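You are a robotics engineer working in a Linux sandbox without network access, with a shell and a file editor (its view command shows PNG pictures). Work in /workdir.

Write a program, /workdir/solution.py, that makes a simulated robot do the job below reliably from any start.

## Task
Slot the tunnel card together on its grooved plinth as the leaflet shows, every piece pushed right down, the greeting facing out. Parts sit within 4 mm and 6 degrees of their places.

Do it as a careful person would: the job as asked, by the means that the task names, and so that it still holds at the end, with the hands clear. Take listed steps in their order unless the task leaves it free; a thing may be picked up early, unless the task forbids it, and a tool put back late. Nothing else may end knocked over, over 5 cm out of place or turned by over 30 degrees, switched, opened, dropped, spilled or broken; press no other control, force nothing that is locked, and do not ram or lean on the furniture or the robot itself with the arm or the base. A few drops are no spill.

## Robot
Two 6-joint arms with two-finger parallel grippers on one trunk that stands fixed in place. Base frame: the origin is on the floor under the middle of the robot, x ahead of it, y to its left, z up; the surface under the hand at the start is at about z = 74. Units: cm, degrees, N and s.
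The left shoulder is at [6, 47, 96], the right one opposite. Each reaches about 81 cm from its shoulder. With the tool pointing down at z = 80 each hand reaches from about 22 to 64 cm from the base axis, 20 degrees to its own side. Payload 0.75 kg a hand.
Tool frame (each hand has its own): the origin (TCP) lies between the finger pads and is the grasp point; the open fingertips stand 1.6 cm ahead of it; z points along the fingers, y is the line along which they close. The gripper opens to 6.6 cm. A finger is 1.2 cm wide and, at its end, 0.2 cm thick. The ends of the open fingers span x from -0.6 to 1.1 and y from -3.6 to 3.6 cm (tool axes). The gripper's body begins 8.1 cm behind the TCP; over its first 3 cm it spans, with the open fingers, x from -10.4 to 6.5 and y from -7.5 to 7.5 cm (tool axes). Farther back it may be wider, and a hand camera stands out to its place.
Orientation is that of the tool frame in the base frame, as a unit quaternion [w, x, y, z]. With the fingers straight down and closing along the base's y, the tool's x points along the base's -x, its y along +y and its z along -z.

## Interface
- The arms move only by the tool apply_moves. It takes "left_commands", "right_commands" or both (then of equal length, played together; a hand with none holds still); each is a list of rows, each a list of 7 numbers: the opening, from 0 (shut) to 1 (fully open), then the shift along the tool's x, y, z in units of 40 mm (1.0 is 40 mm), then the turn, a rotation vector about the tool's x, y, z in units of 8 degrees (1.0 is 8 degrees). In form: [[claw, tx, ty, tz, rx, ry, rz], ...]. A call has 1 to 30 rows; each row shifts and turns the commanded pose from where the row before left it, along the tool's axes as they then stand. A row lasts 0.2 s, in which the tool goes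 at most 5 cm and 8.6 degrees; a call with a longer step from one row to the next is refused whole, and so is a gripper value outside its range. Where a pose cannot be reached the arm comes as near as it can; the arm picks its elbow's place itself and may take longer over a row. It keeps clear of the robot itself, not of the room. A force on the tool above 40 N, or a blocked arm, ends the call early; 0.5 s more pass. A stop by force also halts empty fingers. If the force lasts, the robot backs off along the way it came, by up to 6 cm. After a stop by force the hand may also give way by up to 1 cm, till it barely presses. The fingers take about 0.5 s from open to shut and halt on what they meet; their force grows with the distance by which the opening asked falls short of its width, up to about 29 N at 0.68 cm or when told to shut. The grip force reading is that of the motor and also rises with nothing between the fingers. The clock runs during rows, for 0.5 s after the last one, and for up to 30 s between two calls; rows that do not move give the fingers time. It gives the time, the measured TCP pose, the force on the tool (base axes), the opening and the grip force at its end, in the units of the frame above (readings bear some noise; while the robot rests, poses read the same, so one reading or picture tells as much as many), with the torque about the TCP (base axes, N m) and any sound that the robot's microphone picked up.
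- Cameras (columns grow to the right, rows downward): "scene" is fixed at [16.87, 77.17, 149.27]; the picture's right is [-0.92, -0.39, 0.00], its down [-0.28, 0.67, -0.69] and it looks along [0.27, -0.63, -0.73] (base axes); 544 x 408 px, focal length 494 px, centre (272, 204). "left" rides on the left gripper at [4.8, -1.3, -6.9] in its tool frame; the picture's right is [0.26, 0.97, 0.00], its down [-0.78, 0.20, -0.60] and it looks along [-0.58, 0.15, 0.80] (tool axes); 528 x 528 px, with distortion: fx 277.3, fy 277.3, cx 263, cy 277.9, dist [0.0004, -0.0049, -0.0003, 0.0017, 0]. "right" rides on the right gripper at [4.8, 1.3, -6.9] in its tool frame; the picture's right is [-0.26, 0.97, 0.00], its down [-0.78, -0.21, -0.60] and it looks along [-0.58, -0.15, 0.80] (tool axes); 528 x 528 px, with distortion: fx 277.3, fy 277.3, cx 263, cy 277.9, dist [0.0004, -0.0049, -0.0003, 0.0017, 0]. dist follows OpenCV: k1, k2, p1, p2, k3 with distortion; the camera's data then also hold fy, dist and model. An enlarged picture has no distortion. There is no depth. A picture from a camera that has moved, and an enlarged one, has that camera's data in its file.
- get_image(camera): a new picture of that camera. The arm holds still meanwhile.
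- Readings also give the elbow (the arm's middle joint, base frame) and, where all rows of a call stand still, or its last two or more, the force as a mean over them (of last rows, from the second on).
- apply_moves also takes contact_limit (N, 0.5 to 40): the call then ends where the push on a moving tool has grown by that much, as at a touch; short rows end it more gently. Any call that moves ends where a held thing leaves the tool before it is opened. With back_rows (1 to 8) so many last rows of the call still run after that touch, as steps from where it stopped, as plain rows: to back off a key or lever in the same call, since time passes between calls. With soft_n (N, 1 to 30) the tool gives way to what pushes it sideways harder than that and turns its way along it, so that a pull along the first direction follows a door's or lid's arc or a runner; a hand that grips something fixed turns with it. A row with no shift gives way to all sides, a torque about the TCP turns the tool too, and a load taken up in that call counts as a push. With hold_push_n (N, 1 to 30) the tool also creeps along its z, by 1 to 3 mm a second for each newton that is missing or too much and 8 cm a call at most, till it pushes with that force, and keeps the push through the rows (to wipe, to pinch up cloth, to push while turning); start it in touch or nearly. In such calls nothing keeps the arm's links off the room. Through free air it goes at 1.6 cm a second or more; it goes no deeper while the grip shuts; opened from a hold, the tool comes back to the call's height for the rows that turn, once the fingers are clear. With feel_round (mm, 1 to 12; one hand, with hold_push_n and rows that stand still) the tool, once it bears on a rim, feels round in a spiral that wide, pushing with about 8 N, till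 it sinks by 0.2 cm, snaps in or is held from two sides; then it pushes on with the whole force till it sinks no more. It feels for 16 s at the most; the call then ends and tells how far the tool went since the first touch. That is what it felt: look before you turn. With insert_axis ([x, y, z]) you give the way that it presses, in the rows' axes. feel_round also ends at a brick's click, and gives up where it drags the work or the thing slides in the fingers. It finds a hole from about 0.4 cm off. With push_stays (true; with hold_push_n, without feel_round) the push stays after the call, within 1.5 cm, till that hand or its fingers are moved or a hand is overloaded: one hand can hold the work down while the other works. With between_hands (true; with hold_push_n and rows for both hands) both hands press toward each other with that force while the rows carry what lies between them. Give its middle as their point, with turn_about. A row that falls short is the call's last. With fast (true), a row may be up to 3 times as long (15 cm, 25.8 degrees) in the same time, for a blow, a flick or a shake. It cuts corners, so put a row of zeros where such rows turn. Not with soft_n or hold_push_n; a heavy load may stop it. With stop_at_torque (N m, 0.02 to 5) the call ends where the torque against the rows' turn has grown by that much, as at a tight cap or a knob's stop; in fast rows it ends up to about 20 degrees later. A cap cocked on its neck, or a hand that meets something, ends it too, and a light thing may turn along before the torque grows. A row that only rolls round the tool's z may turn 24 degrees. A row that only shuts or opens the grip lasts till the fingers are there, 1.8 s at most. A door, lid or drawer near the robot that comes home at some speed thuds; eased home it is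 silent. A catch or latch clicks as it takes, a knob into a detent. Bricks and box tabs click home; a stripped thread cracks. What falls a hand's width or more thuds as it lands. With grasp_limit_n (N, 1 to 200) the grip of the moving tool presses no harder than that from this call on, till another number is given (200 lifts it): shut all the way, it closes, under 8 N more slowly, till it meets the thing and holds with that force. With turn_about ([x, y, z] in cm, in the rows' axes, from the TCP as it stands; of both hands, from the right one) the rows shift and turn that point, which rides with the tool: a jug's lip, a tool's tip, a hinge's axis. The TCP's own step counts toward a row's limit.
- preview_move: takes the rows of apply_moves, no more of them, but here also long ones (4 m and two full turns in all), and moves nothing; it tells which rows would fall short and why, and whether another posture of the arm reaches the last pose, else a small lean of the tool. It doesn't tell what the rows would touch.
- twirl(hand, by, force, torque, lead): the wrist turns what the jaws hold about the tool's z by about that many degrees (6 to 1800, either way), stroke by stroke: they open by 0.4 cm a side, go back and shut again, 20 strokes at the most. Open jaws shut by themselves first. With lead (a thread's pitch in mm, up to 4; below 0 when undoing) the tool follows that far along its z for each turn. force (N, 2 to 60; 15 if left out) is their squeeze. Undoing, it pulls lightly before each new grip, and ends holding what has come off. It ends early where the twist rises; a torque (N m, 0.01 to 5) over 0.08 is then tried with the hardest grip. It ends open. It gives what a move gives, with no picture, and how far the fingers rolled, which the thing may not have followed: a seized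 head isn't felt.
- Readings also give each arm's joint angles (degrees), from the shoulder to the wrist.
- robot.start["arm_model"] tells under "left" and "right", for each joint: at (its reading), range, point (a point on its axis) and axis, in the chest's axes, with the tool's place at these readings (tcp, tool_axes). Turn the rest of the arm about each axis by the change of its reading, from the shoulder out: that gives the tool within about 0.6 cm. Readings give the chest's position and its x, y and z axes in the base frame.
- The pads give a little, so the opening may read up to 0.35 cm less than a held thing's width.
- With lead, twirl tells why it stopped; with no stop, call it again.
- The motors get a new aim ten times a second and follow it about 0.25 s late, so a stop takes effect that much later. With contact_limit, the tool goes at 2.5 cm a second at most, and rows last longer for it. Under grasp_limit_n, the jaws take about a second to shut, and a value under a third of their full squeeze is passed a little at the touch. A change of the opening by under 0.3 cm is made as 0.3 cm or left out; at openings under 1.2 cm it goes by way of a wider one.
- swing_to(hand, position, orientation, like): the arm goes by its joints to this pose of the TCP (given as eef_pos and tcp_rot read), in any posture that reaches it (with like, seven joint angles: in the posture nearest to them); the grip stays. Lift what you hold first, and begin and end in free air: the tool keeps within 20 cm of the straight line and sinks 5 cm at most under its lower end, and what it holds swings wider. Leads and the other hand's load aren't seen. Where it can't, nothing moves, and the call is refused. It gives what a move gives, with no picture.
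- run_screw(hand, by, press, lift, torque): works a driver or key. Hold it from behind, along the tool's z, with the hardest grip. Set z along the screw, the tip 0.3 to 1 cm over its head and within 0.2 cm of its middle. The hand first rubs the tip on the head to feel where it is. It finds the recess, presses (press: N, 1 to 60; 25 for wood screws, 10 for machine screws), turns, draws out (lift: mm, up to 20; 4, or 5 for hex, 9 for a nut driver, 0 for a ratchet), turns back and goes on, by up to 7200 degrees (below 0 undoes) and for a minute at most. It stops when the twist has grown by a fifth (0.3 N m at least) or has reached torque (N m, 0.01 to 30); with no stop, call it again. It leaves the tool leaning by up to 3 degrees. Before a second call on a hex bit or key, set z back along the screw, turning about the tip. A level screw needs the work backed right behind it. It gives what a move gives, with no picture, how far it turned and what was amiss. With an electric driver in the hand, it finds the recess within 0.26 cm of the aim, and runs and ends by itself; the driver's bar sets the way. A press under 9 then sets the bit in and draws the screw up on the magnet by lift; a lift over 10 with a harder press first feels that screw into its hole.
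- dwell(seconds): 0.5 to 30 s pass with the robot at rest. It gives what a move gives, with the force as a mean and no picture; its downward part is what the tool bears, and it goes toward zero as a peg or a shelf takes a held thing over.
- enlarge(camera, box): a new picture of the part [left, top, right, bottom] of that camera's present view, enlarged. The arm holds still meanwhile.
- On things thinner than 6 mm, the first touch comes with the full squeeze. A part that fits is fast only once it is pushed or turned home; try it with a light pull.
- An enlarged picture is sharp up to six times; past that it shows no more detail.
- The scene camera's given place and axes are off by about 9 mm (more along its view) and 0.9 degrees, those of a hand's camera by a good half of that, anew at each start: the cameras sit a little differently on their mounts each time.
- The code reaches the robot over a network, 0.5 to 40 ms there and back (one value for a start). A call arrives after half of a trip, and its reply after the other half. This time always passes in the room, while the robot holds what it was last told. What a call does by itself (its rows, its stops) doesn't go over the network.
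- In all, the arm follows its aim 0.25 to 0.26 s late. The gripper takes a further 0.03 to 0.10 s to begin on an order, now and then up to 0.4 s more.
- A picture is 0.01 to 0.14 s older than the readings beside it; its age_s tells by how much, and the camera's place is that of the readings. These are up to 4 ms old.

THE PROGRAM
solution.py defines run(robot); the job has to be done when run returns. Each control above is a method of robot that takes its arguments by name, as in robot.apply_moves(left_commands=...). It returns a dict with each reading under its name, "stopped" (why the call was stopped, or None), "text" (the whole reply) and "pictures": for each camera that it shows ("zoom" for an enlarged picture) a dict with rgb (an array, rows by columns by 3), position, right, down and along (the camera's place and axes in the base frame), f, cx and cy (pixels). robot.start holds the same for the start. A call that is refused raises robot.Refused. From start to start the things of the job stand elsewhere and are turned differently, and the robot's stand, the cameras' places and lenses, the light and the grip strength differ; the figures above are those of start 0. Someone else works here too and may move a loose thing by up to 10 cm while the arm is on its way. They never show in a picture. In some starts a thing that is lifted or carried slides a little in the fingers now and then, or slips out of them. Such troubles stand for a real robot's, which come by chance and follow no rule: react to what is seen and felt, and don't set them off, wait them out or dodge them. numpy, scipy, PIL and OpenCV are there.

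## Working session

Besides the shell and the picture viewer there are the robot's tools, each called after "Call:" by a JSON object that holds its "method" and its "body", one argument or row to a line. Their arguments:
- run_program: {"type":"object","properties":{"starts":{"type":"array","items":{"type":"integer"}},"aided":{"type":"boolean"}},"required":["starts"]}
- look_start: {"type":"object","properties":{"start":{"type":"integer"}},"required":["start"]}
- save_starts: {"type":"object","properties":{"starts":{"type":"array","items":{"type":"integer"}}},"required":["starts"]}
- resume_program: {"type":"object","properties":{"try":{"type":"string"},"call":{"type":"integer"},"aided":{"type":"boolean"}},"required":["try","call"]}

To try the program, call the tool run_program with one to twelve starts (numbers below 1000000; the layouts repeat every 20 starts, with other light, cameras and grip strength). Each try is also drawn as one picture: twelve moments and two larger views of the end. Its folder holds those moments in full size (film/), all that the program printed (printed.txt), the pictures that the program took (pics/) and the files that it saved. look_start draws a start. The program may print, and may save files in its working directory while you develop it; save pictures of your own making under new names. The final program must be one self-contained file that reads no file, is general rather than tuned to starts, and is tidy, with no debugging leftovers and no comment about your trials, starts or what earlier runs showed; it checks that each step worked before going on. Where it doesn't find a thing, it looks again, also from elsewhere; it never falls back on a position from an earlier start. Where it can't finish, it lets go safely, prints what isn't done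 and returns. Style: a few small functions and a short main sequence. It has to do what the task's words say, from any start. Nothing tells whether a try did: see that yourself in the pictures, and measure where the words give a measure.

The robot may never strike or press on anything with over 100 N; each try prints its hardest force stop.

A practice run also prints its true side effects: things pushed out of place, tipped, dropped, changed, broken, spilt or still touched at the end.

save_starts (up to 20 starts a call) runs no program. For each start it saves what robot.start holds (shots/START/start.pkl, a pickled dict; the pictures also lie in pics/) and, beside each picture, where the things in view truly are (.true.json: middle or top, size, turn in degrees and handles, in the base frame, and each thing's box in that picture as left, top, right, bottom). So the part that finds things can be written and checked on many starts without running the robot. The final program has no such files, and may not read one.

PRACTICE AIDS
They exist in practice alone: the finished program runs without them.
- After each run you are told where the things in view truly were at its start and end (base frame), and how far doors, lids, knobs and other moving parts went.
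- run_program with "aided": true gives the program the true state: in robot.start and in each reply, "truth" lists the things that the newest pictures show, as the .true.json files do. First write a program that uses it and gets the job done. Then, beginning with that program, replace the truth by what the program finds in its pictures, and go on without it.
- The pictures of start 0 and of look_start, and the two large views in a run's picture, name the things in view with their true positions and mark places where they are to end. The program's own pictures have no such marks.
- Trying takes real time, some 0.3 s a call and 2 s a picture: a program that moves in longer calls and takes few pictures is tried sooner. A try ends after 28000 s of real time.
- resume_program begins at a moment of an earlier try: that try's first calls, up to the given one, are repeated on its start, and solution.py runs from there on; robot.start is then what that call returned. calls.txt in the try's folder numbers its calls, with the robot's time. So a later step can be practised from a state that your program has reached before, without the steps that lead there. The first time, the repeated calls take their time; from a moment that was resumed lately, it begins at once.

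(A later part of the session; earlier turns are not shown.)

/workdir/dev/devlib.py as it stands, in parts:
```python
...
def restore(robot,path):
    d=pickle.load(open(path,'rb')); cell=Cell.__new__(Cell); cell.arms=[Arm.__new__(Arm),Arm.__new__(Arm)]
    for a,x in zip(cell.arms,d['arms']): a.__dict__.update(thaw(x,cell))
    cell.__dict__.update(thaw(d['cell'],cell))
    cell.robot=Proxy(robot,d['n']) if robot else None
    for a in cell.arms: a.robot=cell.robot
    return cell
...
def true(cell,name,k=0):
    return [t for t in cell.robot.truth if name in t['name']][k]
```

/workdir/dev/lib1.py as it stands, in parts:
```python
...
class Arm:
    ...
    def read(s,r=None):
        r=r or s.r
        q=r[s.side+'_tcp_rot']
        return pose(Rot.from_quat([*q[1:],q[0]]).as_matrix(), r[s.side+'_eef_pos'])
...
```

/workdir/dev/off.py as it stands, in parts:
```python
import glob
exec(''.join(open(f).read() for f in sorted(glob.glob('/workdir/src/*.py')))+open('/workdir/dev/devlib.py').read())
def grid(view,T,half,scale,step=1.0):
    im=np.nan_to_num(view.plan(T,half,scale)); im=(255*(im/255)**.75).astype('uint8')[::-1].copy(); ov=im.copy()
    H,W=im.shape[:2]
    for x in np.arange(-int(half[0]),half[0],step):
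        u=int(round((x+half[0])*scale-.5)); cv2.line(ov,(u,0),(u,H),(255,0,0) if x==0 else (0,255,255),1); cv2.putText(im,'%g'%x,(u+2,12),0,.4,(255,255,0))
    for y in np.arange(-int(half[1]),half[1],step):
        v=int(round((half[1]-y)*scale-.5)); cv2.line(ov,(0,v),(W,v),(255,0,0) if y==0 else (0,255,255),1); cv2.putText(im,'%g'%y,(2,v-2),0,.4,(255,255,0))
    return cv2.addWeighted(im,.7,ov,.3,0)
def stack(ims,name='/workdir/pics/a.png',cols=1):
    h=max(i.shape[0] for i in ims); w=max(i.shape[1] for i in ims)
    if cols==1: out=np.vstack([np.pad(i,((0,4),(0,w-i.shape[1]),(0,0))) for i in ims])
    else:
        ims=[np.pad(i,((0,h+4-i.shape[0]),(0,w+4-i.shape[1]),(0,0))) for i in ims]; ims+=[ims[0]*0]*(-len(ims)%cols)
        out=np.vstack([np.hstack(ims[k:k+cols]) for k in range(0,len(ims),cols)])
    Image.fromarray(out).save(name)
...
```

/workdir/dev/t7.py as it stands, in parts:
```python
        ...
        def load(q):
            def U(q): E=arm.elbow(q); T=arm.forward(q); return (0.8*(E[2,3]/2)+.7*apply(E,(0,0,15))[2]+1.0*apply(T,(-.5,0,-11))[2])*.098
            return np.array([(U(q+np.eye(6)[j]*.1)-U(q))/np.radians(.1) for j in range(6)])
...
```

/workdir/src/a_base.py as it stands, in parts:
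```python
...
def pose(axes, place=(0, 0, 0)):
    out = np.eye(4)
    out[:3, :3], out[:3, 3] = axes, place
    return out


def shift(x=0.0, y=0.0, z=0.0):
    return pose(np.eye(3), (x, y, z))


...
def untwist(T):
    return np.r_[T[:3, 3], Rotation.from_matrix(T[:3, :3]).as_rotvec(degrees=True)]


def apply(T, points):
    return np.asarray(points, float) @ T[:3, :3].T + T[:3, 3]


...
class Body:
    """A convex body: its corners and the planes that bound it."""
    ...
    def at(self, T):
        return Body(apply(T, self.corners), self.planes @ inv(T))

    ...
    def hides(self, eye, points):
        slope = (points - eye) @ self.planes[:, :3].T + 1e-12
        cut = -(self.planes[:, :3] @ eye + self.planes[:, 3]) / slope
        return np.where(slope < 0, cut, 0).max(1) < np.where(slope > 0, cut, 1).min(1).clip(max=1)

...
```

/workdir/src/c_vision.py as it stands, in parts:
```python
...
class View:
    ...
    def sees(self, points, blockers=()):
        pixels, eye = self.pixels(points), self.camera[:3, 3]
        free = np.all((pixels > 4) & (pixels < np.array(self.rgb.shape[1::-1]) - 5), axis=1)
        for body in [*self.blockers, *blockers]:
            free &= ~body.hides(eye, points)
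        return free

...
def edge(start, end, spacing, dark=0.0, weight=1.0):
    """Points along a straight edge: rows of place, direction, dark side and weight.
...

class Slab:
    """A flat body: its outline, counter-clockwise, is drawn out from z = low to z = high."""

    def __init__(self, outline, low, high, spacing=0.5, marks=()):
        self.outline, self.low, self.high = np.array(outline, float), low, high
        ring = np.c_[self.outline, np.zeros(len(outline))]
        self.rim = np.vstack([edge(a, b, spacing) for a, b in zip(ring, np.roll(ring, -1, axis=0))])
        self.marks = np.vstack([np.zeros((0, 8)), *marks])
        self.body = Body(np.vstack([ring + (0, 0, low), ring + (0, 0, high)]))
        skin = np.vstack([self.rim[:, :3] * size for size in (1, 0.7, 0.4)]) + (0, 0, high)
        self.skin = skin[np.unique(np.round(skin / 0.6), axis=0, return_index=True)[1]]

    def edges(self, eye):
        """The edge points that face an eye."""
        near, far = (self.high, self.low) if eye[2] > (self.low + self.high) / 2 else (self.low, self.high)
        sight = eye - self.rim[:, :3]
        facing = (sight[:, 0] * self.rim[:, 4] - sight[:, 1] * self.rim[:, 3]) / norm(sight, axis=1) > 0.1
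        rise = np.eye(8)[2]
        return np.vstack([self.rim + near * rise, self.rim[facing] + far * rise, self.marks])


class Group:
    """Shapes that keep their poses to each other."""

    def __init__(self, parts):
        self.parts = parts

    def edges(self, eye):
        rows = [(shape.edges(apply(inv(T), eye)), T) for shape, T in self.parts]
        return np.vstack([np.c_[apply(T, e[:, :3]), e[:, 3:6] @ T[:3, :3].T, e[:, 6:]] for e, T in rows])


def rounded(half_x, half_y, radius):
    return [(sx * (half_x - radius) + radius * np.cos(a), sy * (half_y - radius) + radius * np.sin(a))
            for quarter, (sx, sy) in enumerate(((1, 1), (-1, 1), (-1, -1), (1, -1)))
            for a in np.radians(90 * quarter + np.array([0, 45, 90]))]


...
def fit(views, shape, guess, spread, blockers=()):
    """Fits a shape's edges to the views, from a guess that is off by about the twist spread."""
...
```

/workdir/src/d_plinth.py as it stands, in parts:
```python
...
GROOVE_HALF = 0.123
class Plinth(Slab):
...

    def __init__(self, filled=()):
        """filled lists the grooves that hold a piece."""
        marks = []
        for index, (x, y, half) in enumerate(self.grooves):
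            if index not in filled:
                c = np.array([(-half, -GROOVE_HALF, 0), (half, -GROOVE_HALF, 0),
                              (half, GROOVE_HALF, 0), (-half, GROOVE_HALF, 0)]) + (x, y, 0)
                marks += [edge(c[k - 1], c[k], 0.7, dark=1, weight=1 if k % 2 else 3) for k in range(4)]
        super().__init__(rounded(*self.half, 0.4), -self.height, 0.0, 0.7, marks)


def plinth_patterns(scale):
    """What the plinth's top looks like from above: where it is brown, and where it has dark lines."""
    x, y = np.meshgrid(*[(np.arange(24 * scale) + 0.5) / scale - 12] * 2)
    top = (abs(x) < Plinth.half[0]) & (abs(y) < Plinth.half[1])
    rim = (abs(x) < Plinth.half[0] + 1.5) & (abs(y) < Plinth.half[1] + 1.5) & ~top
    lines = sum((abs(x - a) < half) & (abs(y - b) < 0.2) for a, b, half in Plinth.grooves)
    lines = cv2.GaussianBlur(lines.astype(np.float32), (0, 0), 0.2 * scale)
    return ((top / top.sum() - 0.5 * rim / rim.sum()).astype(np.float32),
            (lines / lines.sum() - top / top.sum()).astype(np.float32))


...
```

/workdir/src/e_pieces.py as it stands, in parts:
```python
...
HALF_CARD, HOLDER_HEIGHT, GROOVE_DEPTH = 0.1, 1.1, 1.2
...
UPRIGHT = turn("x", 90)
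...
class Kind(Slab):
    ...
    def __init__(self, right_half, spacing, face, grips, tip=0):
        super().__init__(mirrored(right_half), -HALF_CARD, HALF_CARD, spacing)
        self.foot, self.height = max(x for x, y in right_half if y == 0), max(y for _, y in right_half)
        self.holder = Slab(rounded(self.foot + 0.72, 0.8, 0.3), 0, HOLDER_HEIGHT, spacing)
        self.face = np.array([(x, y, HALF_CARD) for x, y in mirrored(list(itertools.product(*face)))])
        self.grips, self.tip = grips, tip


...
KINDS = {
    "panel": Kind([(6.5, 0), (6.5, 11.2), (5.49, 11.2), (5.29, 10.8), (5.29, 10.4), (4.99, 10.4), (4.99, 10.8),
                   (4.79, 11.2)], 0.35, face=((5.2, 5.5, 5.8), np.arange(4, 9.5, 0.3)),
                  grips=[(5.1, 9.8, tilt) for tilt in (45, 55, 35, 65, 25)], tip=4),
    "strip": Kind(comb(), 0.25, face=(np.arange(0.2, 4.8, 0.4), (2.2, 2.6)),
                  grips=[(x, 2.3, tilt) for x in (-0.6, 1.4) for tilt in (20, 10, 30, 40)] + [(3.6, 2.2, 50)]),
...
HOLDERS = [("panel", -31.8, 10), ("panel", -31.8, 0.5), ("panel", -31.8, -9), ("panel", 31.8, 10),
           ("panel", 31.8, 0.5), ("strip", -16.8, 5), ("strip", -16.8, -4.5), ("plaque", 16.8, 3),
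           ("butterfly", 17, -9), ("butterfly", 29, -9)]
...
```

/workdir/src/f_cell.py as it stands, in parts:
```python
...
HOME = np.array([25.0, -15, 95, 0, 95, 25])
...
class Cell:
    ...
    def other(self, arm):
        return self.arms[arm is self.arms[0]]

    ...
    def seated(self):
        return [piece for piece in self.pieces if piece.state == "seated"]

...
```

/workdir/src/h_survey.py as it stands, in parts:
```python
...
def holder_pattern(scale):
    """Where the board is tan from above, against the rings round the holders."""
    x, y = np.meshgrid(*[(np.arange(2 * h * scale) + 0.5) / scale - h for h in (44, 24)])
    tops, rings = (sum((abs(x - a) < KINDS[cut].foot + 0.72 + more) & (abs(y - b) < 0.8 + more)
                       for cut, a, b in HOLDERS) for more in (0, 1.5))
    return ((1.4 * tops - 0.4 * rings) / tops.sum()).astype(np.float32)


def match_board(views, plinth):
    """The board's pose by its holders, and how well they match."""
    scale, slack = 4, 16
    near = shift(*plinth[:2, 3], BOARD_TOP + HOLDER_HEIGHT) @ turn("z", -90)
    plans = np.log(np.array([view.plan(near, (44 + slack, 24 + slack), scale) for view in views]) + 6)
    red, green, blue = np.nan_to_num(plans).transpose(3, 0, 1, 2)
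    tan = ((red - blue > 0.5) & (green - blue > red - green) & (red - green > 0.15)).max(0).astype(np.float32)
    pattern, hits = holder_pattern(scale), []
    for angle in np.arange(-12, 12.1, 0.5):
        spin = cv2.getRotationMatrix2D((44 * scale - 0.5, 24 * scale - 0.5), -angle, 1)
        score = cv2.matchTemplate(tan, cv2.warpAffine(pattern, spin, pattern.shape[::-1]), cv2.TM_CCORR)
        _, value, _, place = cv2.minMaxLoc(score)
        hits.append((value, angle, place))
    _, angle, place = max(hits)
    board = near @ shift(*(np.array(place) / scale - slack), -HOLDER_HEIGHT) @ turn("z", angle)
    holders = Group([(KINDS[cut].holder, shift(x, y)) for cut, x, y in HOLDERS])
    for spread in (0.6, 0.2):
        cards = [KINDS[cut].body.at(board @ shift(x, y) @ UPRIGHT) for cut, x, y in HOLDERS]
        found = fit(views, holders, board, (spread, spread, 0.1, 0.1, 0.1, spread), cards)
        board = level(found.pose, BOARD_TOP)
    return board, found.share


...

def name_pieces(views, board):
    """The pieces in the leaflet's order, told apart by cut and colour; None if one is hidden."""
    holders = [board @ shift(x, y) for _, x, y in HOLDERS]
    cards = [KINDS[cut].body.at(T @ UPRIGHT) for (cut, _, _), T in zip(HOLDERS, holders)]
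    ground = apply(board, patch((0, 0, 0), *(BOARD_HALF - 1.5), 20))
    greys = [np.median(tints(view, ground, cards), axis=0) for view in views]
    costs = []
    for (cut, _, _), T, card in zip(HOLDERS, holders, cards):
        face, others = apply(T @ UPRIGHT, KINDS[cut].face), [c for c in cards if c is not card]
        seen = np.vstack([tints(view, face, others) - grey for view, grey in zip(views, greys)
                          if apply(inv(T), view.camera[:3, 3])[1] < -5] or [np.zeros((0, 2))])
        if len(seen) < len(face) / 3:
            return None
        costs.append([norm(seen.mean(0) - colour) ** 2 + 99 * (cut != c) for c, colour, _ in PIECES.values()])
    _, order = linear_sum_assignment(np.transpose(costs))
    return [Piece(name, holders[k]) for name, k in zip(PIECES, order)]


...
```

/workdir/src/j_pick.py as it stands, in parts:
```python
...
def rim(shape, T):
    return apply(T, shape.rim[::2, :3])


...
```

View /workdir/pics/a.png

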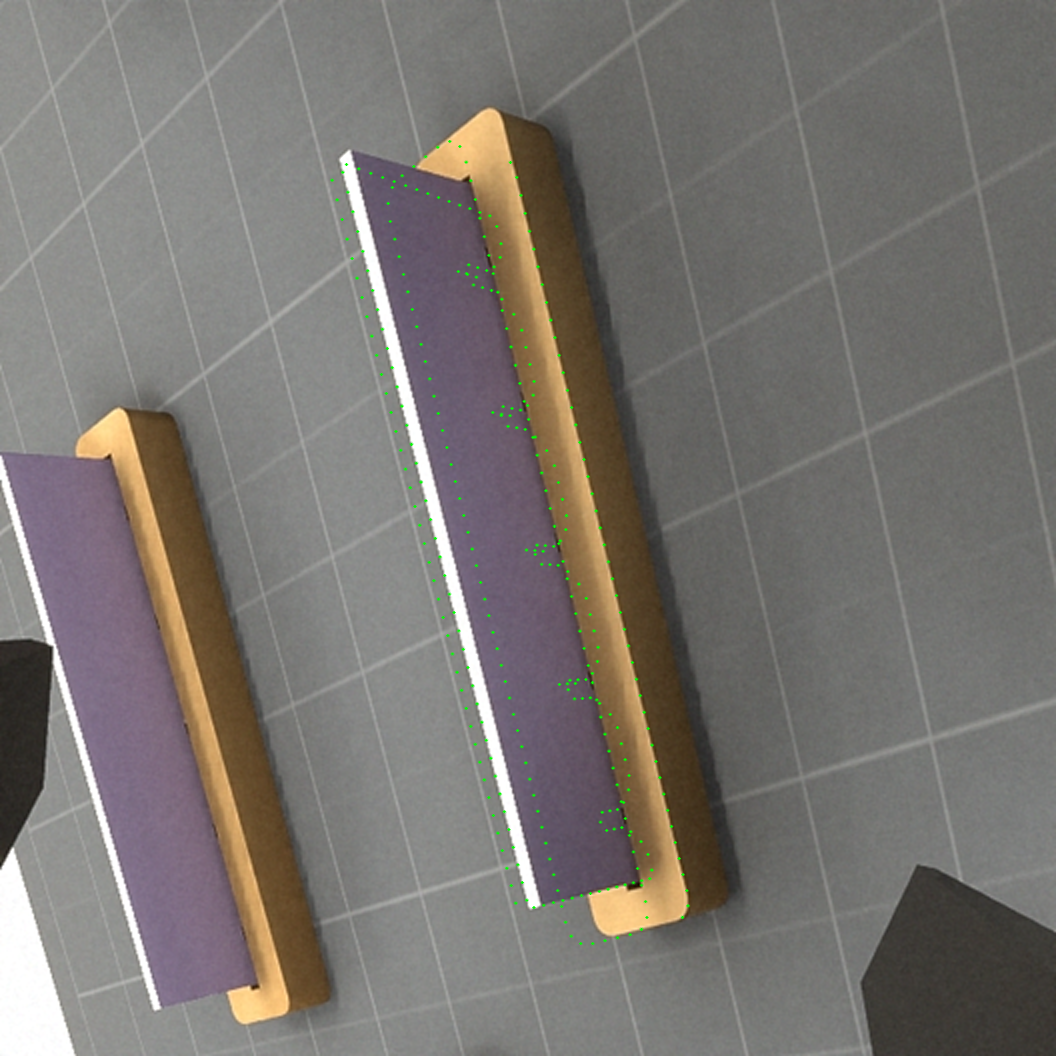

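```bash
cd /workdir && python3 - <<'E'
import re
def sub(f,a,b,n=1):
    p='src/'+f+'.py'; s=open(p).read(); assert s.count(a)>=1,(f,a); open(p,'w').write(s.replace(a,b) if n==0 else s.replace(a,b,n))
sub('c_vision','''    """Shapes that keep their poses to each other."""

    def __init__(self, parts):
        self.parts = parts

    def edges(self, eye):
        rows = [(shape.edges(apply(inv(T), eye)), T) for shape, T in self.parts]
        return np.vstack([np.c_[apply(T, e[:, :3]), e[:, 3:6] @ T[:3, :3].T, e[:, 6:]] for e, T in rows])
''','''    """Shapes that keep their poses to each other, and may hide each other."""

    def __init__(self, parts):
        self.parts = [(shape, T, shape.body.at(T)) for shape, T in parts]

    def edges(self, eye):
        shown = []
        for shape, T, own in self.parts:
            rows = shape.edges(apply(inv(T), eye))
            rows = np.c_[apply(T, rows[:, :3]), rows[:, 3:6] @ T[:3, :3].T, rows[:, 6:]]
            hidden = [body.hides(eye, rows[:, :3]) for *_, body in self.parts if body is not own]
            shown.append(rows[~np.any(hidden, axis=0)] if hidden else rows)
        return np.vstack(shown)
''')
sub('e_pieces','''        self.holder = Slab(rounded(self.foot + 0.72, 0.8, 0.3), 0, HOLDER_HEIGHT, spacing)
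''','''        slot = edge(*((x, -GROOVE_HALF, HOLDER_HEIGHT) for x in (-self.foot, self.foot)), spacing)
        self.holder = Slab(rounded(self.foot + 0.72, 0.8, 0.3), 0, HOLDER_HEIGHT, spacing, [slot])
''')
E
cat > dev/t14.py <<'E'
exec(open('/workdir/dev/off.py').read())
for R in sorted(glob.glob('runs/028*')):
  L=open(R+'/log.txt').read().split('\n'); seen=set()
  for l in L:
    if not l.startswith('=='): continue
    w=l.split(); n=int(w[-1]); name=' '.join(w[1:-6]); 
    if name in seen: continue
    seen.add(name)
    if not os.path.exists(R+f'/ck_{name[:4]}.pkl'): continue
    cell=restore(None,R+f'/ck_{name[:4]}.pkl')
    if abs(pickle.load(open(R+f'/ck_{name[:4]}.pkl','rb'))['n']-n)>0: continue
    piece=[p for p in cell.pieces if p.name==name][0]; arm=cell.arms[w[-6]=='right']
    k=next(k for k in range(n+1,n+30) if os.path.exists(R+f'/v{k}.pkl')); view=load(R+f'/v{k}.pkl')
    cell.other(arm).joints=HOME
    blockers = cell.blockers(arm, [piece.name, piece.name + " holder"])
    out=[]
    for d in ((0,0),(0,0.5),(0,-0.5),(0.5,0.3)):
        both=fit([view],Group([(piece.kind.holder,np.eye(4)),(piece.kind,UPRIGHT)]),piece.holder@shift(*d),(0.4,0.4,0.1,0.5,0.3,0.6),blockers)
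        holder = fit([view], piece.kind.holder, both.pose, (0.08, 0.08, 0.05, 0.3, 0.3, 0.3),[*blockers, piece.kind.body.at(both.pose@UPRIGHT)])
        found = fit([view], piece.kind, holder.pose @ UPRIGHT, (0.1, 0.05, 0.08, 2, 0.5, 0.2),[*blockers, piece.kind.holder.body.at(holder.pose)])
        out.append(f'{both.share:.2f} {holder.share:.2f} {found.share:.2f} {untwist(inv(piece.holder)@holder.pose)[:3]} {untwist(inv(holder.pose@UPRIGHT)@found.pose)[3]:.1f}')
    print(R[-2:],name[:6],' | '.join(out))
E
python3 dev/t14.py
```

```text
20 yellow 0.76 0.68 0.86 [-0.02  0.05  0.03] 0.4 | 0.77 0.68 0.87 [-0.02  0.06  0.03] 0.4 | 0.76 0.68 0.86 [-0.02  0.05  0.03] 0.4 | 0.76 0.69 0.86 [-0.02  0.05  0.03] 0.4
20 purple 0.53 0.53 0.51 [ 0.01 -0.56 -0.1 ] 0.1 | 0.53 0.54 0.54 [ 0.01 -0.56 -0.1 ] 0.1 | 0.53 0.56 0.50 [ 0.01 -0.57 -0.08] 0.1 | 0.41 0.49 0.29 [ 0.43 -0.58 -0.05] 0.2
20 green  0.60 0.66 0.46 [-0.1  -0.49 -0.09] 0.3 | 0.54 0.70 0.79 [-0.13  0.11  0.05] 3.0 | 0.57 0.66 0.55 [-0.11 -0.5  -0.07] 0.4 | 0.53 0.69 0.79 [-0.13  0.09  0.05] 3.8
20 pink f 0.52 0.55 0.48 [ 0.03 -0.69 -0.14] 0.2 | 0.48 0.69 0.67 [ 0.06 -0.08 -0.04] 3.3 | 0.53 0.59 0.46 [ 0.04 -0.72 -0.08] 0.0 | 0.48 0.69 0.68 [ 0.06 -0.08 -0.05] 3.5
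20 white  0.61 0.57 0.71 [-0.   -0.53 -0.08] 0.2 | 0.61 0.57 0.72 [-0.01 -0.49 -0.15] 0.1 | 0.57 0.57 0.71 [-0.01 -0.5  -0.13] 0.1 | 0.51 0.46 0.48 [ 0.91 -0.55 -0.02] -0.0
20 left s 0.62 0.34 0.87 [ 0.02 -0.38  0.29] 0.2 | 0.61 0.35 0.89 [-0.18 -0.37  0.28] 0.2 | 0.61 0.35 0.90 [-0.17 -0.36  0.27] 0.1 | 0.50 0.67 0.96 [ 0.   -0.21  0.01] -0.1
24 yellow 0.72 0.75 0.72 [ 0.02  0.01 -0.05] 0.1 | 0.72 0.75 0.72 [ 0.02  0.01 -0.05] 0.1 | 0.72 0.75 0.72 [ 0.02  0.01 -0.05] 0.1 | 0.72 0.75 0.72 [ 0.02  0.01 -0.05] 0.1
24 purple 0.66 0.55 0.64 [ 0.12 -0.51 -0.03] 0.2 | 0.68 0.56 0.70 [ 0.13 -0.51 -0.01] 0.5 | 0.64 0.59 0.74 [ 0.13 -0.54  0.07] 0.0 | 0.65 0.57 0.68 [ 0.13 -0.53  0.01] 0.2
24 green  0.50 0.60 0.43 [ 0.3  -0.69  0.  ] 0.1 | 0.44 0.70 0.77 [ 0.06  0.03 -0.03] 2.4 | 0.50 0.61 0.55 [ 0.05 -0.64 -0.09] 0.2 | 0.45 0.70 0.79 [ 0.06  0.03 -0.03] 3.0
24 pink f 0.62 0.50 0.69 [ 0.16 -0.72  0.03] 0.4 | 0.49 0.64 0.87 [ 0.18 -0.07  0.03] 3.2 | 0.62 0.47 0.69 [ 0.16 -0.71 -0.  ] 0.2 | 0.62 0.54 0.69 [ 0.16 -0.73 -0.02] 0.3
24 white  0.52 0.40 0.61 [ 0.13 -0.58 -0.12] 0.3 | 0.52 0.41 0.62 [ 0.12 -0.57 -0.13] 0.2 | 0.51 0.41 0.66 [ 0.13 -0.61 -0.07] 0.2 | 0.53 0.40 0.61 [ 0.13 -0.58 -0.11] 0.2
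33 yellow 0.71 0.70 0.74 [0.02 0.04 0.01] 0.3 | 0.71 0.70 0.74 [0.02 0.04 0.01] 0.3 | 0.70 0.70 0.74 [0.02 0.03 0.02] 0.4 | 0.71 0.70 0.75 [0.02 0.04 0.01] 0.3
33 purple 0.66 0.78 0.61 [-0.02 -0.57 -0.1 ] -0.2 | 0.65 0.75 0.66 [-0.02 -0.57 -0.09] -0.1 | 0.67 0.70 0.68 [-0.02 -0.58 -0.07] 0.0 | 0.48 0.75 0.34 [ 0.42 -0.58 -0.08] -0.0
33 pink f 0.68 0.64 0.71 [ 0.03 -0.79 -0.01] 0.3 | 0.48 0.69 0.87 [ 0.05 -0.15  0.03] 4.2 | 0.66 0.63 0.70 [ 0.03 -0.8  -0.  ] 0.2 | 0.57 0.64 0.53 [ 0.41 -0.81  0.03] 0.2
33 white  0.57 0.40 0.69 [ 0.09 -0.61 -0.06] 0.2 | 0.58 0.43 0.69 [ 0.09 -0.61 -0.06] 0.1 | 0.55 0.43 0.69 [ 0.06 -0.64  0.02] 0.3 | 0.45 0.42 0.47 [ 0.68 -0.66  0.03] 0.3
33 left s 0.61 0.35 0.90 [ 0.02 -0.4   0.27] 0.2 | 0.59 0.36 0.87 [-0.21 -0.42  0.31] 0.2 | 0.60 0.36 0.91 [-0.21 -0.42  0.31] 0.2 | 0.61 0.38 0.98 [-0.01 -0.24  0.03] 0.1
33 right  0.57 0.36 0.88 [-0.19 -0.38  0.28] 0.3 | 0.51 0.34 0.91 [ 0.01 -0.35  0.24] 0.9 | 0.56 0.35 0.90 [-0.19 -0.38  0.28] 0.4 | 0.56 0.52 0.91 [ 0.01 -0.36  0.23] 0.1
33 orange 0.39 0.61 0.49 [-0.   -0.18  0.08] 0.8 | 0.37 0.60 0.49 [-0.   -0.18  0.07] 0.7 | 0.41 0.61 0.48 [ 0.   -0.18  0.08] 0.7 | 0.39 0.72 0.51 [-0.01 -0.13  0.01] 0.1
33 blue b 0.47 0.64 0.53 [ 0.02 -0.21  0.1 ] 0.3 | 0.45 0.65 0.53 [ 0.02 -0.2   0.1 ] 0.4 | 0.47 0.65 0.54 [ 0.03 -0.21  0.11] 0.3 | 0.44 0.71 0.53 [ 0.01 -0.16  0.04] 0.1
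33 greeti 0.56 0.65 0.92 [ 0.08 -0.25  0.19] 0.6 | 0.59 0.68 0.95 [-0.03 -0.19  0.08] 0.6 | 0.53 0.63 0.93 [ 0.11 -0.27  0.21] 0.6 | 0.58 0.68 0.94 [-0.03 -0.19  0.08] 0.6
```

```bash
cd /workdir && cat > dev/t15.py <<'E'
exec(open('/workdir/dev/off.py').read())
ims=[]
for R,nm,k0 in (('runs/028_start33','yell',142),('runs/028_start33','pink',270),('runs/028_start33','left',356),('runs/028_start33','oran',426),('runs/028_start33','gree',515)):
    cell=restore(None,R+f'/ck_{nm}.pkl'); piece=[p for p in cell.pieces if p.state!='seated'][0]; arm=cell.arms[0]
    k=next(k for k in range(k0+1,k0+30) if os.path.exists(R+f'/v{k}.pkl')); view=load(R+f'/v{k}.pkl')
    H=Slab(rounded(piece.kind.foot + 0.72, 0.8, 0.3), 0, HOLDER_HEIGHT, 0.2)
    holder = fit([view], H, piece.holder, (0.1, 0.1, 0.1, 0.3, 0.3, 0.6),[piece.kind.body.at(piece.pose)])
    print(holder.share, untwist(inv(piece.holder)@holder.pose))
    ims.append(grid(view,holder.pose@shift(z=HOLDER_HEIGHT),(8,1.25),80,0.5))
stack(ims)
E
python3 dev/t15.py
```

```text
0.96875 [ 0.02  0.05  0.01 -0.1   0.02 -0.01]
0.96875 [ 0.04 -0.1  -0.03 -0.2   0.01 -0.03]
0.9465648854961832 [-0.   -0.18 -0.05  0.3  -0.1   0.02]
0.8333333333333334 [-0.03 -0.06 -0.09  0.17 -0.04  0.  ]
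0.912621359223301 [-0.05 -0.05 -0.07  0.19 -0.    0.14]
```

View /workdir/pics/a.png

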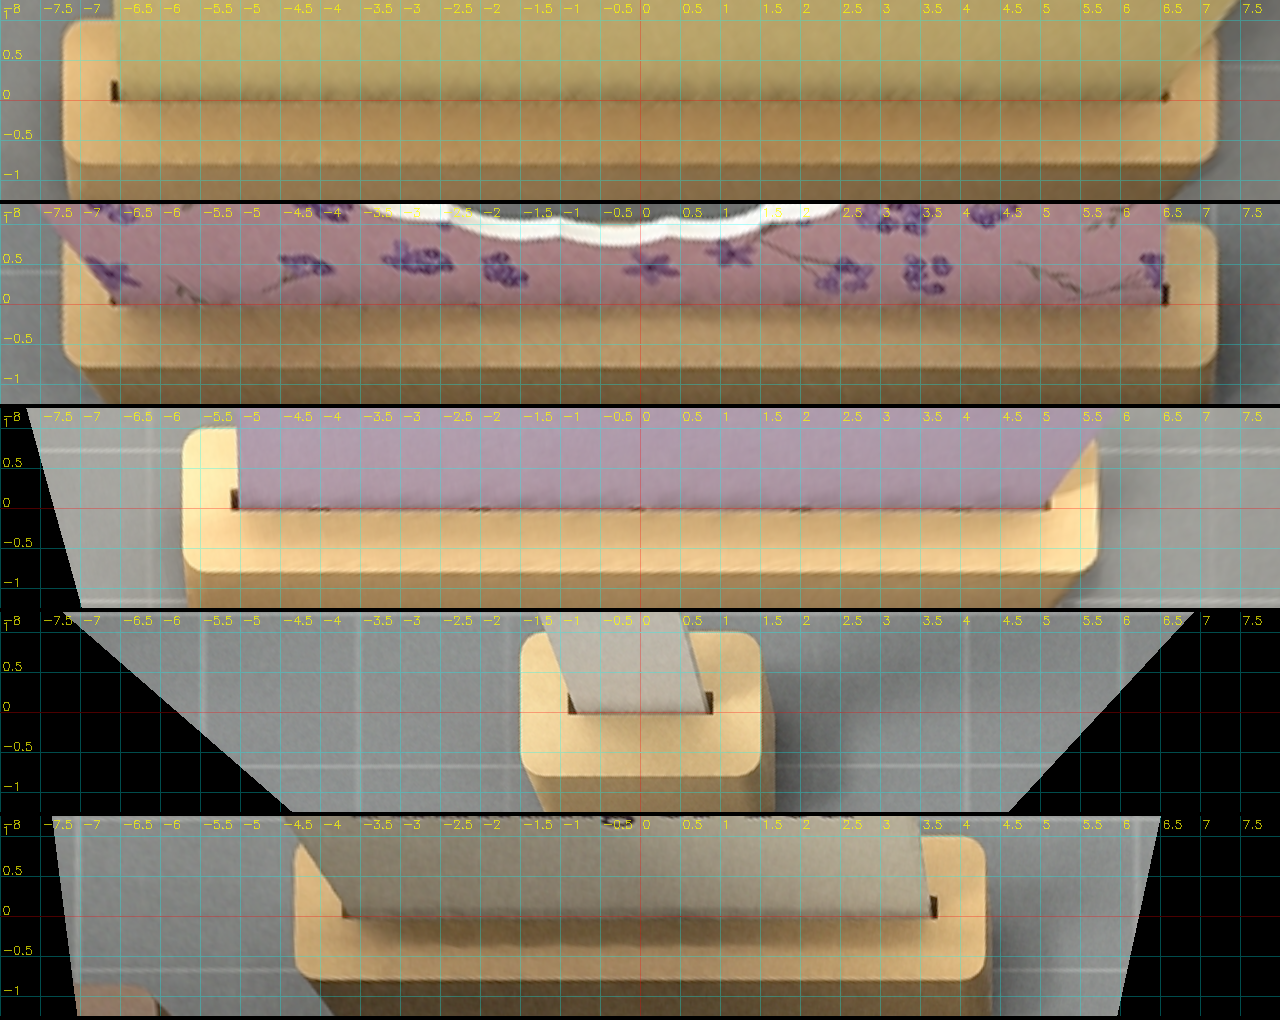

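```bash
cd /workdir && sed -i 's/rounded(self.foot + 0.72, 0.8, 0.3)/rounded(self.foot + 0.72, 0.92, 0.3)/' src/e_pieces.py && sed -i 's/(abs(y - b) < 0.8 + more)/(abs(y - b) < 0.92 + more)/' src/h_survey.py && python3 - <<'E'
s=open('/workdir/dev/t14.py').read()
a=s.index('        both=fit'); b=s.index('        found = fit')
s=s[:a]+'''        g=piece.holder@shift(*d)
        both=holder = fit([view], piece.kind.holder, g, (0.4, 0.4, 0.1, 0.3, 0.3, 0.6),[*blockers, piece.kind.body.at(g@shift(y=0.6)@UPRIGHT)])
        holder = fit([view], piece.kind.holder, both.pose, (0.05, 0.05, 0.05, 0.3, 0.3, 0.3),[*blockers, piece.kind.body.at(both.pose@shift(y=0.1)@UPRIGHT)])
'''+s[b:]
open('/workdir/dev/t14.py','w').write(s)
E
python3 dev/t14.py
```

```text
20 yellow 0.82 0.82 0.87 [-0.02  0.2   0.02] -0.2 | 0.81 0.82 0.87 [-0.02  0.2   0.02] -0.2 | 0.98 0.82 0.87 [-0.02  0.2   0.02] -0.2 | 0.81 0.82 0.87 [-0.02  0.2   0.02] -0.2
20 purple 0.95 0.96 0.74 [ 0.03  0.18 -0.06] 3.6 | 0.94 0.96 0.74 [ 0.03  0.18 -0.06] 3.6 | 0.98 0.96 0.76 [ 0.03  0.18 -0.05] 3.6 | 0.94 0.96 0.74 [ 0.03  0.18 -0.06] 3.6
20 green  0.99 0.99 0.77 [-0.12  0.22  0.02] 3.8 | 0.97 0.99 0.77 [-0.12  0.22  0.02] 3.8 | 1.00 0.99 0.76 [-0.12  0.22  0.03] 3.8 | 0.98 0.99 0.77 [-0.12  0.22  0.02] 3.8
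20 pink f 0.93 0.94 0.71 [ 0.06  0.04 -0.06] 3.8 | 0.80 0.94 0.70 [ 0.06  0.04 -0.07] 3.8 | 0.94 0.94 0.70 [ 0.06  0.04 -0.06] 3.8 | 0.82 0.82 0.34 [ 0.91 -0.02  0.04] 3.8
20 white  0.89 0.90 0.84 [-0.04  0.2   0.  ] 3.7 | 0.88 0.90 0.84 [-0.04  0.2   0.  ] 3.7 | 0.95 0.90 0.84 [-0.04  0.2   0.01] 3.7 | 0.88 0.90 0.84 [-0.04  0.2   0.  ] 3.7
20 left s 0.71 0.73 0.93 [ 0.01 -0.03 -0.05] 0.1 | 0.58 0.72 0.93 [ 0.01 -0.03 -0.05] 0.1 | 0.80 0.82 0.81 [ 0.    0.02 -0.13] -0.3 | 0.81 0.82 0.77 [ 0.01  0.03 -0.14] -0.4
24 yellow 0.79 0.79 0.72 [ 0.02  0.14 -0.04] -0.3 | 0.78 0.79 0.73 [ 0.02  0.14 -0.05] -0.3 | 1.00 0.79 0.74 [ 0.02  0.14 -0.04] -0.3 | 0.78 0.79 0.73 [ 0.02  0.14 -0.05] -0.3
24 purple 0.98 0.99 0.89 [ 0.13  0.24 -0.02] 3.5 | 0.97 0.99 0.89 [ 0.13  0.24 -0.02] 3.5 | 1.00 0.99 0.89 [ 0.14  0.23 -0.01] 3.5 | 0.96 0.99 0.89 [ 0.13  0.24 -0.02] 3.5
24 green  0.99 0.99 0.81 [ 0.05  0.16 -0.08] 3.5 | 0.99 0.99 0.82 [ 0.05  0.17 -0.08] 3.5 | 1.00 0.99 0.82 [ 0.06  0.16 -0.07] 3.5 | 0.99 0.99 0.82 [ 0.05  0.16 -0.08] 3.5
24 pink f 0.93 0.95 0.88 [0.18 0.03 0.01] 4.3 | 0.81 0.96 0.87 [0.18 0.03 0.  ] 4.3 | 0.96 0.96 0.88 [0.18 0.03 0.01] 4.3 | 0.93 0.95 0.88 [0.18 0.03 0.01] 4.3
24 white  0.88 0.90 0.86 [ 0.1   0.14 -0.06] 3.5 | 0.87 0.90 0.86 [ 0.1   0.14 -0.06] 3.5 | 0.92 0.90 0.86 [ 0.1   0.14 -0.05] 3.5 | 0.88 0.88 0.86 [ 0.1   0.14 -0.06] 3.5
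33 yellow 0.85 0.86 0.76 [ 0.02  0.18 -0.  ] -0.1 | 0.85 0.88 0.76 [ 0.02  0.18 -0.01] -0.1 | 0.97 0.87 0.76 [0.02 0.17 0.  ] -0.1 | 0.84 0.87 0.76 [ 0.02  0.18 -0.  ] -0.1
33 purple 0.99 0.99 0.89 [-0.    0.17 -0.04] 3.6 | 0.99 0.99 0.89 [-0.    0.18 -0.04] 3.6 | 0.99 0.99 0.89 [-0.    0.17 -0.03] 3.6 | 0.98 0.99 0.89 [-0.    0.18 -0.04] 3.6
33 pink f 0.96 0.97 0.88 [ 0.04  0.01 -0.03] 4.1 | 0.81 0.97 0.88 [ 0.04  0.01 -0.03] 4.1 | 0.97 0.97 0.88 [ 0.04  0.01 -0.02] 4.1 | 0.96 0.97 0.88 [ 0.04  0.01 -0.03] 4.1
33 white  0.91 0.92 0.84 [ 0.04  0.13 -0.01] 3.6 | 0.91 0.92 0.84 [ 0.04  0.13 -0.01] 3.6 | 0.93 0.92 0.84 [ 0.04  0.13 -0.  ] 3.6 | 0.91 0.92 0.84 [ 0.04  0.13 -0.01] 3.6
33 left s 0.83 0.82 0.92 [-0.   -0.06 -0.05] -0.2 | 0.72 0.91 0.90 [-0.01  0.01 -0.15] -0.8 | 0.84 0.82 0.92 [-0.   -0.06 -0.05] 0.0 | 0.92 0.92 0.88 [-0.01  0.01 -0.16] -0.7
33 right  0.70 0.72 0.93 [-0.   -0.03 -0.03] 0.3 | 0.93 0.87 0.85 [ 0.09  0.06 -0.17] 0.4 | 0.85 0.80 0.87 [-0.01  0.03 -0.13] -1.3 | 0.79 0.78 0.75 [ 0.69  0.06 -0.16] 0.7
33 orange 0.86 0.86 0.51 [-0.04  0.12 -0.18] -0.2 | 0.85 0.84 0.54 [-0.04  0.14 -0.2 ] -0.3 | 0.76 0.76 0.54 [-0.03  0.07 -0.09] 0.0 | 0.83 0.84 0.56 [-0.04  0.13 -0.19] -0.3
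33 blue b 0.92 0.92 0.56 [-0.03  0.11 -0.17] -0.2 | 0.90 0.90 0.58 [-0.04  0.12 -0.18] -0.2 | 0.90 0.92 0.55 [-0.02  0.07 -0.11] -0.1 | 0.89 0.90 0.55 [-0.03  0.11 -0.17] -0.2
33 greeti 0.82 0.83 0.87 [-0.05  0.07 -0.08] 0.8 | 0.69 0.83 0.87 [-0.05  0.07 -0.08] 0.8 | 0.84 0.83 0.86 [-0.05  0.07 -0.08] 0.8 | 0.82 0.83 0.85 [-0.05  0.07 -0.08] 0.8
```

```bash
cd /workdir && cat > dev/t16.py <<'E'
exec(open('/workdir/dev/off.py').read())
for R in sorted(glob.glob('runs/028*')):
  for nm in ('purp','pink','whit','left','righ','oran','blue'):
    if not os.path.exists(R+f'/ck_{nm}.pkl'): continue
    cell=restore(None,R+f'/ck_{nm}.pkl'); p=cell.seated()[-1]
    print(R[-2:],p.name,untwist(inv(cell.plinth@p.seat)@p.pose))
E
python3 dev/t16.py; cat runs/028_start33/printed.txt | head -60
```

```text
20 yellow back panel [-0.06 -0.    0.   -0.01  0.05 -0.07]
20 green frame [-0.04  0.04  0.01 -0.17 -0.05 -0.08]
20 pink frame [ 0.01  0.06  0.01  0.21 -0.01  0.02]
20 white frame [-0.03  0.05  0.03 -1.17  0.11 -0.05]
24 yellow back panel [ 0.06  0.02 -0.   -0.   -0.   -0.02]
24 green frame [ 0.06  0.03  0.01  0.08 -0.04 -0.13]
24 pink frame [ 0.04  0.07  0.03  0.34 -0.03  0.01]
33 yellow back panel [ 0.04  0.01  0.01 -0.09  0.05  0.03]
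33 green frame [ 0.08  0.04  0.01 -0.55 -0.03 -0.01]
33 pink frame [ 0.06  0.05  0.01  0.07  0.01 -0.01]
33 white frame [0.06 0.04 0.01 0.17 0.04 0.  ]
33 left strip [-0.01  0.   -0.01 -0.09 -0.11  0.07]
33 right strip [ 0.02  0.   -0.01 -0.13  0.17 -0.09]
33 orange butterfly [ 0.01  0.1   0.01  1.08  0.09 -0.02]
```

```bash
cd /workdir && python3 - <<'E'
import json,glob
T={}
for f in glob.glob('shots/9/pics/*.true.json'):
    d=json.load(open(f)); print([k for k in d])
    for t in d['things']: T[t['name']+str(t.get('centre'))]=t
for t in T.values(): print({k:v for k,v in t.items() if k not in('box',)})
E
```

```text
['time_s', 'things']
['time_s', 'things']
['time_s', 'things']
{'name': 'grooved plinth', 'centre': [38.0, 2.9, 76.3], 'size': [16.0, 15.0, 2.4], 'yaw': -90.0, 'tilt': 0, 'foot_top_z': [75.1, 77.5]}
{'name': 'yellow back panel', 'centre': [47.0, 34.8, 80.7], 'size': [13.0, 0.2, 11.2], 'yaw': -90.0, 'tilt': 0, 'foot_top_z': [75.1, 86.3]}
{'name': 'purple frame', 'centre': [37.3, -28.9, 80.7], 'size': [13.0, 0.2, 11.2], 'yaw': -90.0, 'tilt': 3, 'foot_top_z': [75.1, 86.3]}
{'name': 'green frame', 'centre': [27.7, 34.7, 80.7], 'size': [13.0, 0.2, 11.2], 'yaw': -90.0, 'tilt': 3, 'foot_top_z': [75.1, 86.3]}
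{'name': 'pink frame', 'centre': [46.8, -28.8, 80.7], 'size': [13.0, 0.2, 11.2], 'yaw': -90.0, 'tilt': 3, 'foot_top_z': [75.1, 86.3]}
{'name': 'white frame', 'centre': [37.2, 34.7, 80.7], 'size': [13.0, 0.2, 11.2], 'yaw': -90.0, 'tilt': 3, 'foot_top_z': [75.1, 86.3]}
{'name': 'slotted strip', 'centre': [42.0, 19.7, 76.8], 'size': [10.0, 0.2, 3.4], 'yaw': -90.0, 'tilt': 0, 'foot_top_z': [75.1, 78.5]}
{'name': 'slotted strip', 'centre': [32.5, 19.7, 76.8], 'size': [10.0, 0.2, 3.4], 'yaw': -90.0, 'tilt': 0, 'foot_top_z': [75.1, 78.5]}
{'name': 'orange card butterfly', 'centre': [28.1, -26.1, 78.1], 'size': [5.1, 0.2, 6.0], 'yaw': -90.0, 'tilt': 0, 'foot_top_z': [75.1, 81.1]}
{'name': 'blue card butterfly', 'centre': [28.0, -14.1, 78.1], 'size': [5.1, 0.2, 6.0], 'yaw': -90.0, 'tilt': 0, 'foot_top_z': [75.1, 81.1]}
{'name': 'greeting plaque', 'centre': [40.0, -13.9, 76.9], 'size': [7.2, 0.2, 3.6], 'yaw': -90.0, 'tilt': 0, 'foot_top_z': [75.1, 78.7]}
{'name': 'grey project board', 'centre': [37.0, 2.9, 75.1], 'size': [80.0, 28.0, 2.2], 'yaw': -90.0, 'tilt': 0, 'foot_top_z': [74.0, 76.2]}
{'name': 'tunnel card leaflet', 'centre': [65.1, 3.2, 87.3], 'size': [42.0, 19.3, 26.5], 'yaw': -85.0, 'tilt': 0, 'foot_top_z': [74.0, 100.5]}
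```

```bash
cd /workdir && cat > dev/ed.py <<'E'
def sub(f,a,b):
    p='/workdir/src/'+f+'.py'; s=open(p).read(); assert s.count(a)==1,(f,s.count(a),a); open(p,'w').write(s.replace(a,b))
def span(f,a,b,new):
    """replace from the start of a up to the start of b (b=None: to the end)"""
    p='/workdir/src/'+f+'.py'; s=open(p).read(); assert s.count(a)==1,(f,s.count(a),a); i=s.index(a); j=len(s) if b is None else s.index(b,i+1)
    open(p,'w').write(s[:i]+new+s[j:])
E
python3 - <<'E'
exec(open('/workdir/dev/ed.py').read())
span('c_vision','class Slab:','def rounded','''class Slab:
    """A flat body: its outline, counter-clockwise, is drawn out from z = low to z = high.
    marks are further edges on it; covers are bodies that ride on it and hide parts of it."""

    def __init__(self, outline, low, high, spacing=0.5, marks=(), covers=()):
        self.low, self.high, self.covers = low, high, covers
        ring = np.c_[np.array(outline, float), np.zeros(len(outline))]
        self.rim = np.vstack([edge(a, b, spacing) for a, b in zip(ring, np.roll(ring, -1, axis=0))])
        self.marks = np.vstack([np.zeros((0, 8)), *marks])
        self.body = Body(np.vstack([ring + (0, 0, low), ring + (0, 0, high)]))
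        skin = np.vstack([self.rim[:, :3] * size for size in (1, 0.7, 0.4)]) + (0, 0, high)
        self.skin = skin[np.unique(np.round(skin / 0.6), axis=0, return_index=True)[1]]

    def edges(self, eye):
        """The edge points that an eye sees."""
        near, far = (self.high, self.low) if eye[2] > (self.low + self.high) / 2 else (self.low, self.high)
        sight = eye - self.rim[:, :3]
        facing = (sight[:, 0] * self.rim[:, 4] - sight[:, 1] * self.rim[:, 3]) / norm(sight, axis=1) > 0.1
        rise = np.eye(8)[2]
        rows = np.vstack([self.rim + near * rise, self.rim[facing] + far * rise, self.marks])
        for body in self.covers:
            rows = rows[~body.hides(eye, rows[:, :3])]
        return rows


class Group:
    """Shapes that keep their poses to each other."""

    def __init__(self, parts):
        self.parts = parts

    def edges(self, eye):
        rows = [(shape.edges(apply(inv(T), eye)), T) for shape, T in self.parts]
        return np.vstack([np.c_[apply(T, e[:, :3]), e[:, 3:6] @ T[:3, :3].T, e[:, 6:]] for e, T in rows])


''')
span('d_plinth','    def __init__(self, filled','def plinth_patterns','''    def __init__(self, seated=()):
        marks, filled = [], [piece.groove for piece in seated]
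        for index, (x, y, half) in enumerate(self.grooves):
            if index not in filled:
                c = np.array([(-half, -GROOVE_HALF, 0), (half, -GROOVE_HALF, 0),
                              (half, GROOVE_HALF, 0), (-half, GROOVE_HALF, 0)]) + (x, y, 0)
                marks += [edge(c[k - 1], c[k], 0.7, dark=1, weight=1 if k % 2 else 3) for k in range(4)]
        cards = [piece.kind.body.at(piece.seat) for piece in seated]
        super().__init__(rounded(*self.half, 0.4), -self.height, 0.0, 0.7, marks, cards)


''')
sub('e_pieces','0, HOLDER_HEIGHT, spacing, [slot])','0, HOLDER_HEIGHT, spacing,\n                           [slot], [self.body.at(UPRIGHT)])')
sub('h_survey','''        cards = [KINDS[cut].body.at(board @ shift(x, y) @ UPRIGHT) for cut, x, y in HOLDERS]
        found = fit(views, holders, board, (spread, spread, 0.1, 0.1, 0.1, spread), cards)
''','''        cards = [KINDS[cut].body.at(board @ shift(x, y + 0.3) @ UPRIGHT) for cut, x, y in HOLDERS]
        found = fit(views, holders, board, (spread, spread, 0.1, 0.1, 0.1, spread), cards)
''')
E
grep -n "outline" src/*.py | head -20; grep -n "Plinth(\[" src/*.py; grep -n "cal \|Given" runs/028_start31/log.txt; ls runs/028_start31 | head -5
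```

```text
src/c_vision.py:45:    """A flat body: its outline, counter-clockwise, is drawn out from z = low to z = high.
src/c_vision.py:48:    def __init__(self, outline, low, high, spacing=0.5, marks=(), covers=()):
src/c_vision.py:50:        ring = np.c_[np.array(outline, float), np.zeros(len(outline))]
src/j_pick.py:111:        outline = np.vstack([rim(piece.kind, piece.pose), rim(piece.kind.holder, piece.holder)])
src/j_pick.py:112:        cell.watch(arm, outline, bearing * arm.sign, elevation, 20 + piece.kind.height / 2, blockers)
src/j_pick.py:113:        view = arm.look(outline, 2.0)
src/k_insert.py:150:    outline = np.vstack([rim(piece.kind, cell.plinth @ piece.seat @ shift(y=1.5)), rim(BARE_PLINTH, cell.plinth)])
src/k_insert.py:152:    cell.watch(watcher, outline, heading(cell.plinth) + 90 + watcher.sign * (10 if piece.kind.tip else 50), 35, 30, coming)
src/i_push.py:81:    shape = Plinth([piece.groove for piece in cell.seated()])
src/k_insert.py:15:    shape = Plinth([piece.groove for piece in cell.seated()])
1:cal [12, 13] [2.3 2.6 2.6 2.8]
2:cal [12, 13] [1.6 1.6 2.3 2.6]
3:cal [13, 13] [1.9 2.1 2.1 2.2]
4:cal [13, 13] [1.8 1.8 1.8 2.9]
5:Given up: the arms could not be measured against the plinth.
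calls.txt
film
film.png
log.txt
pics
```

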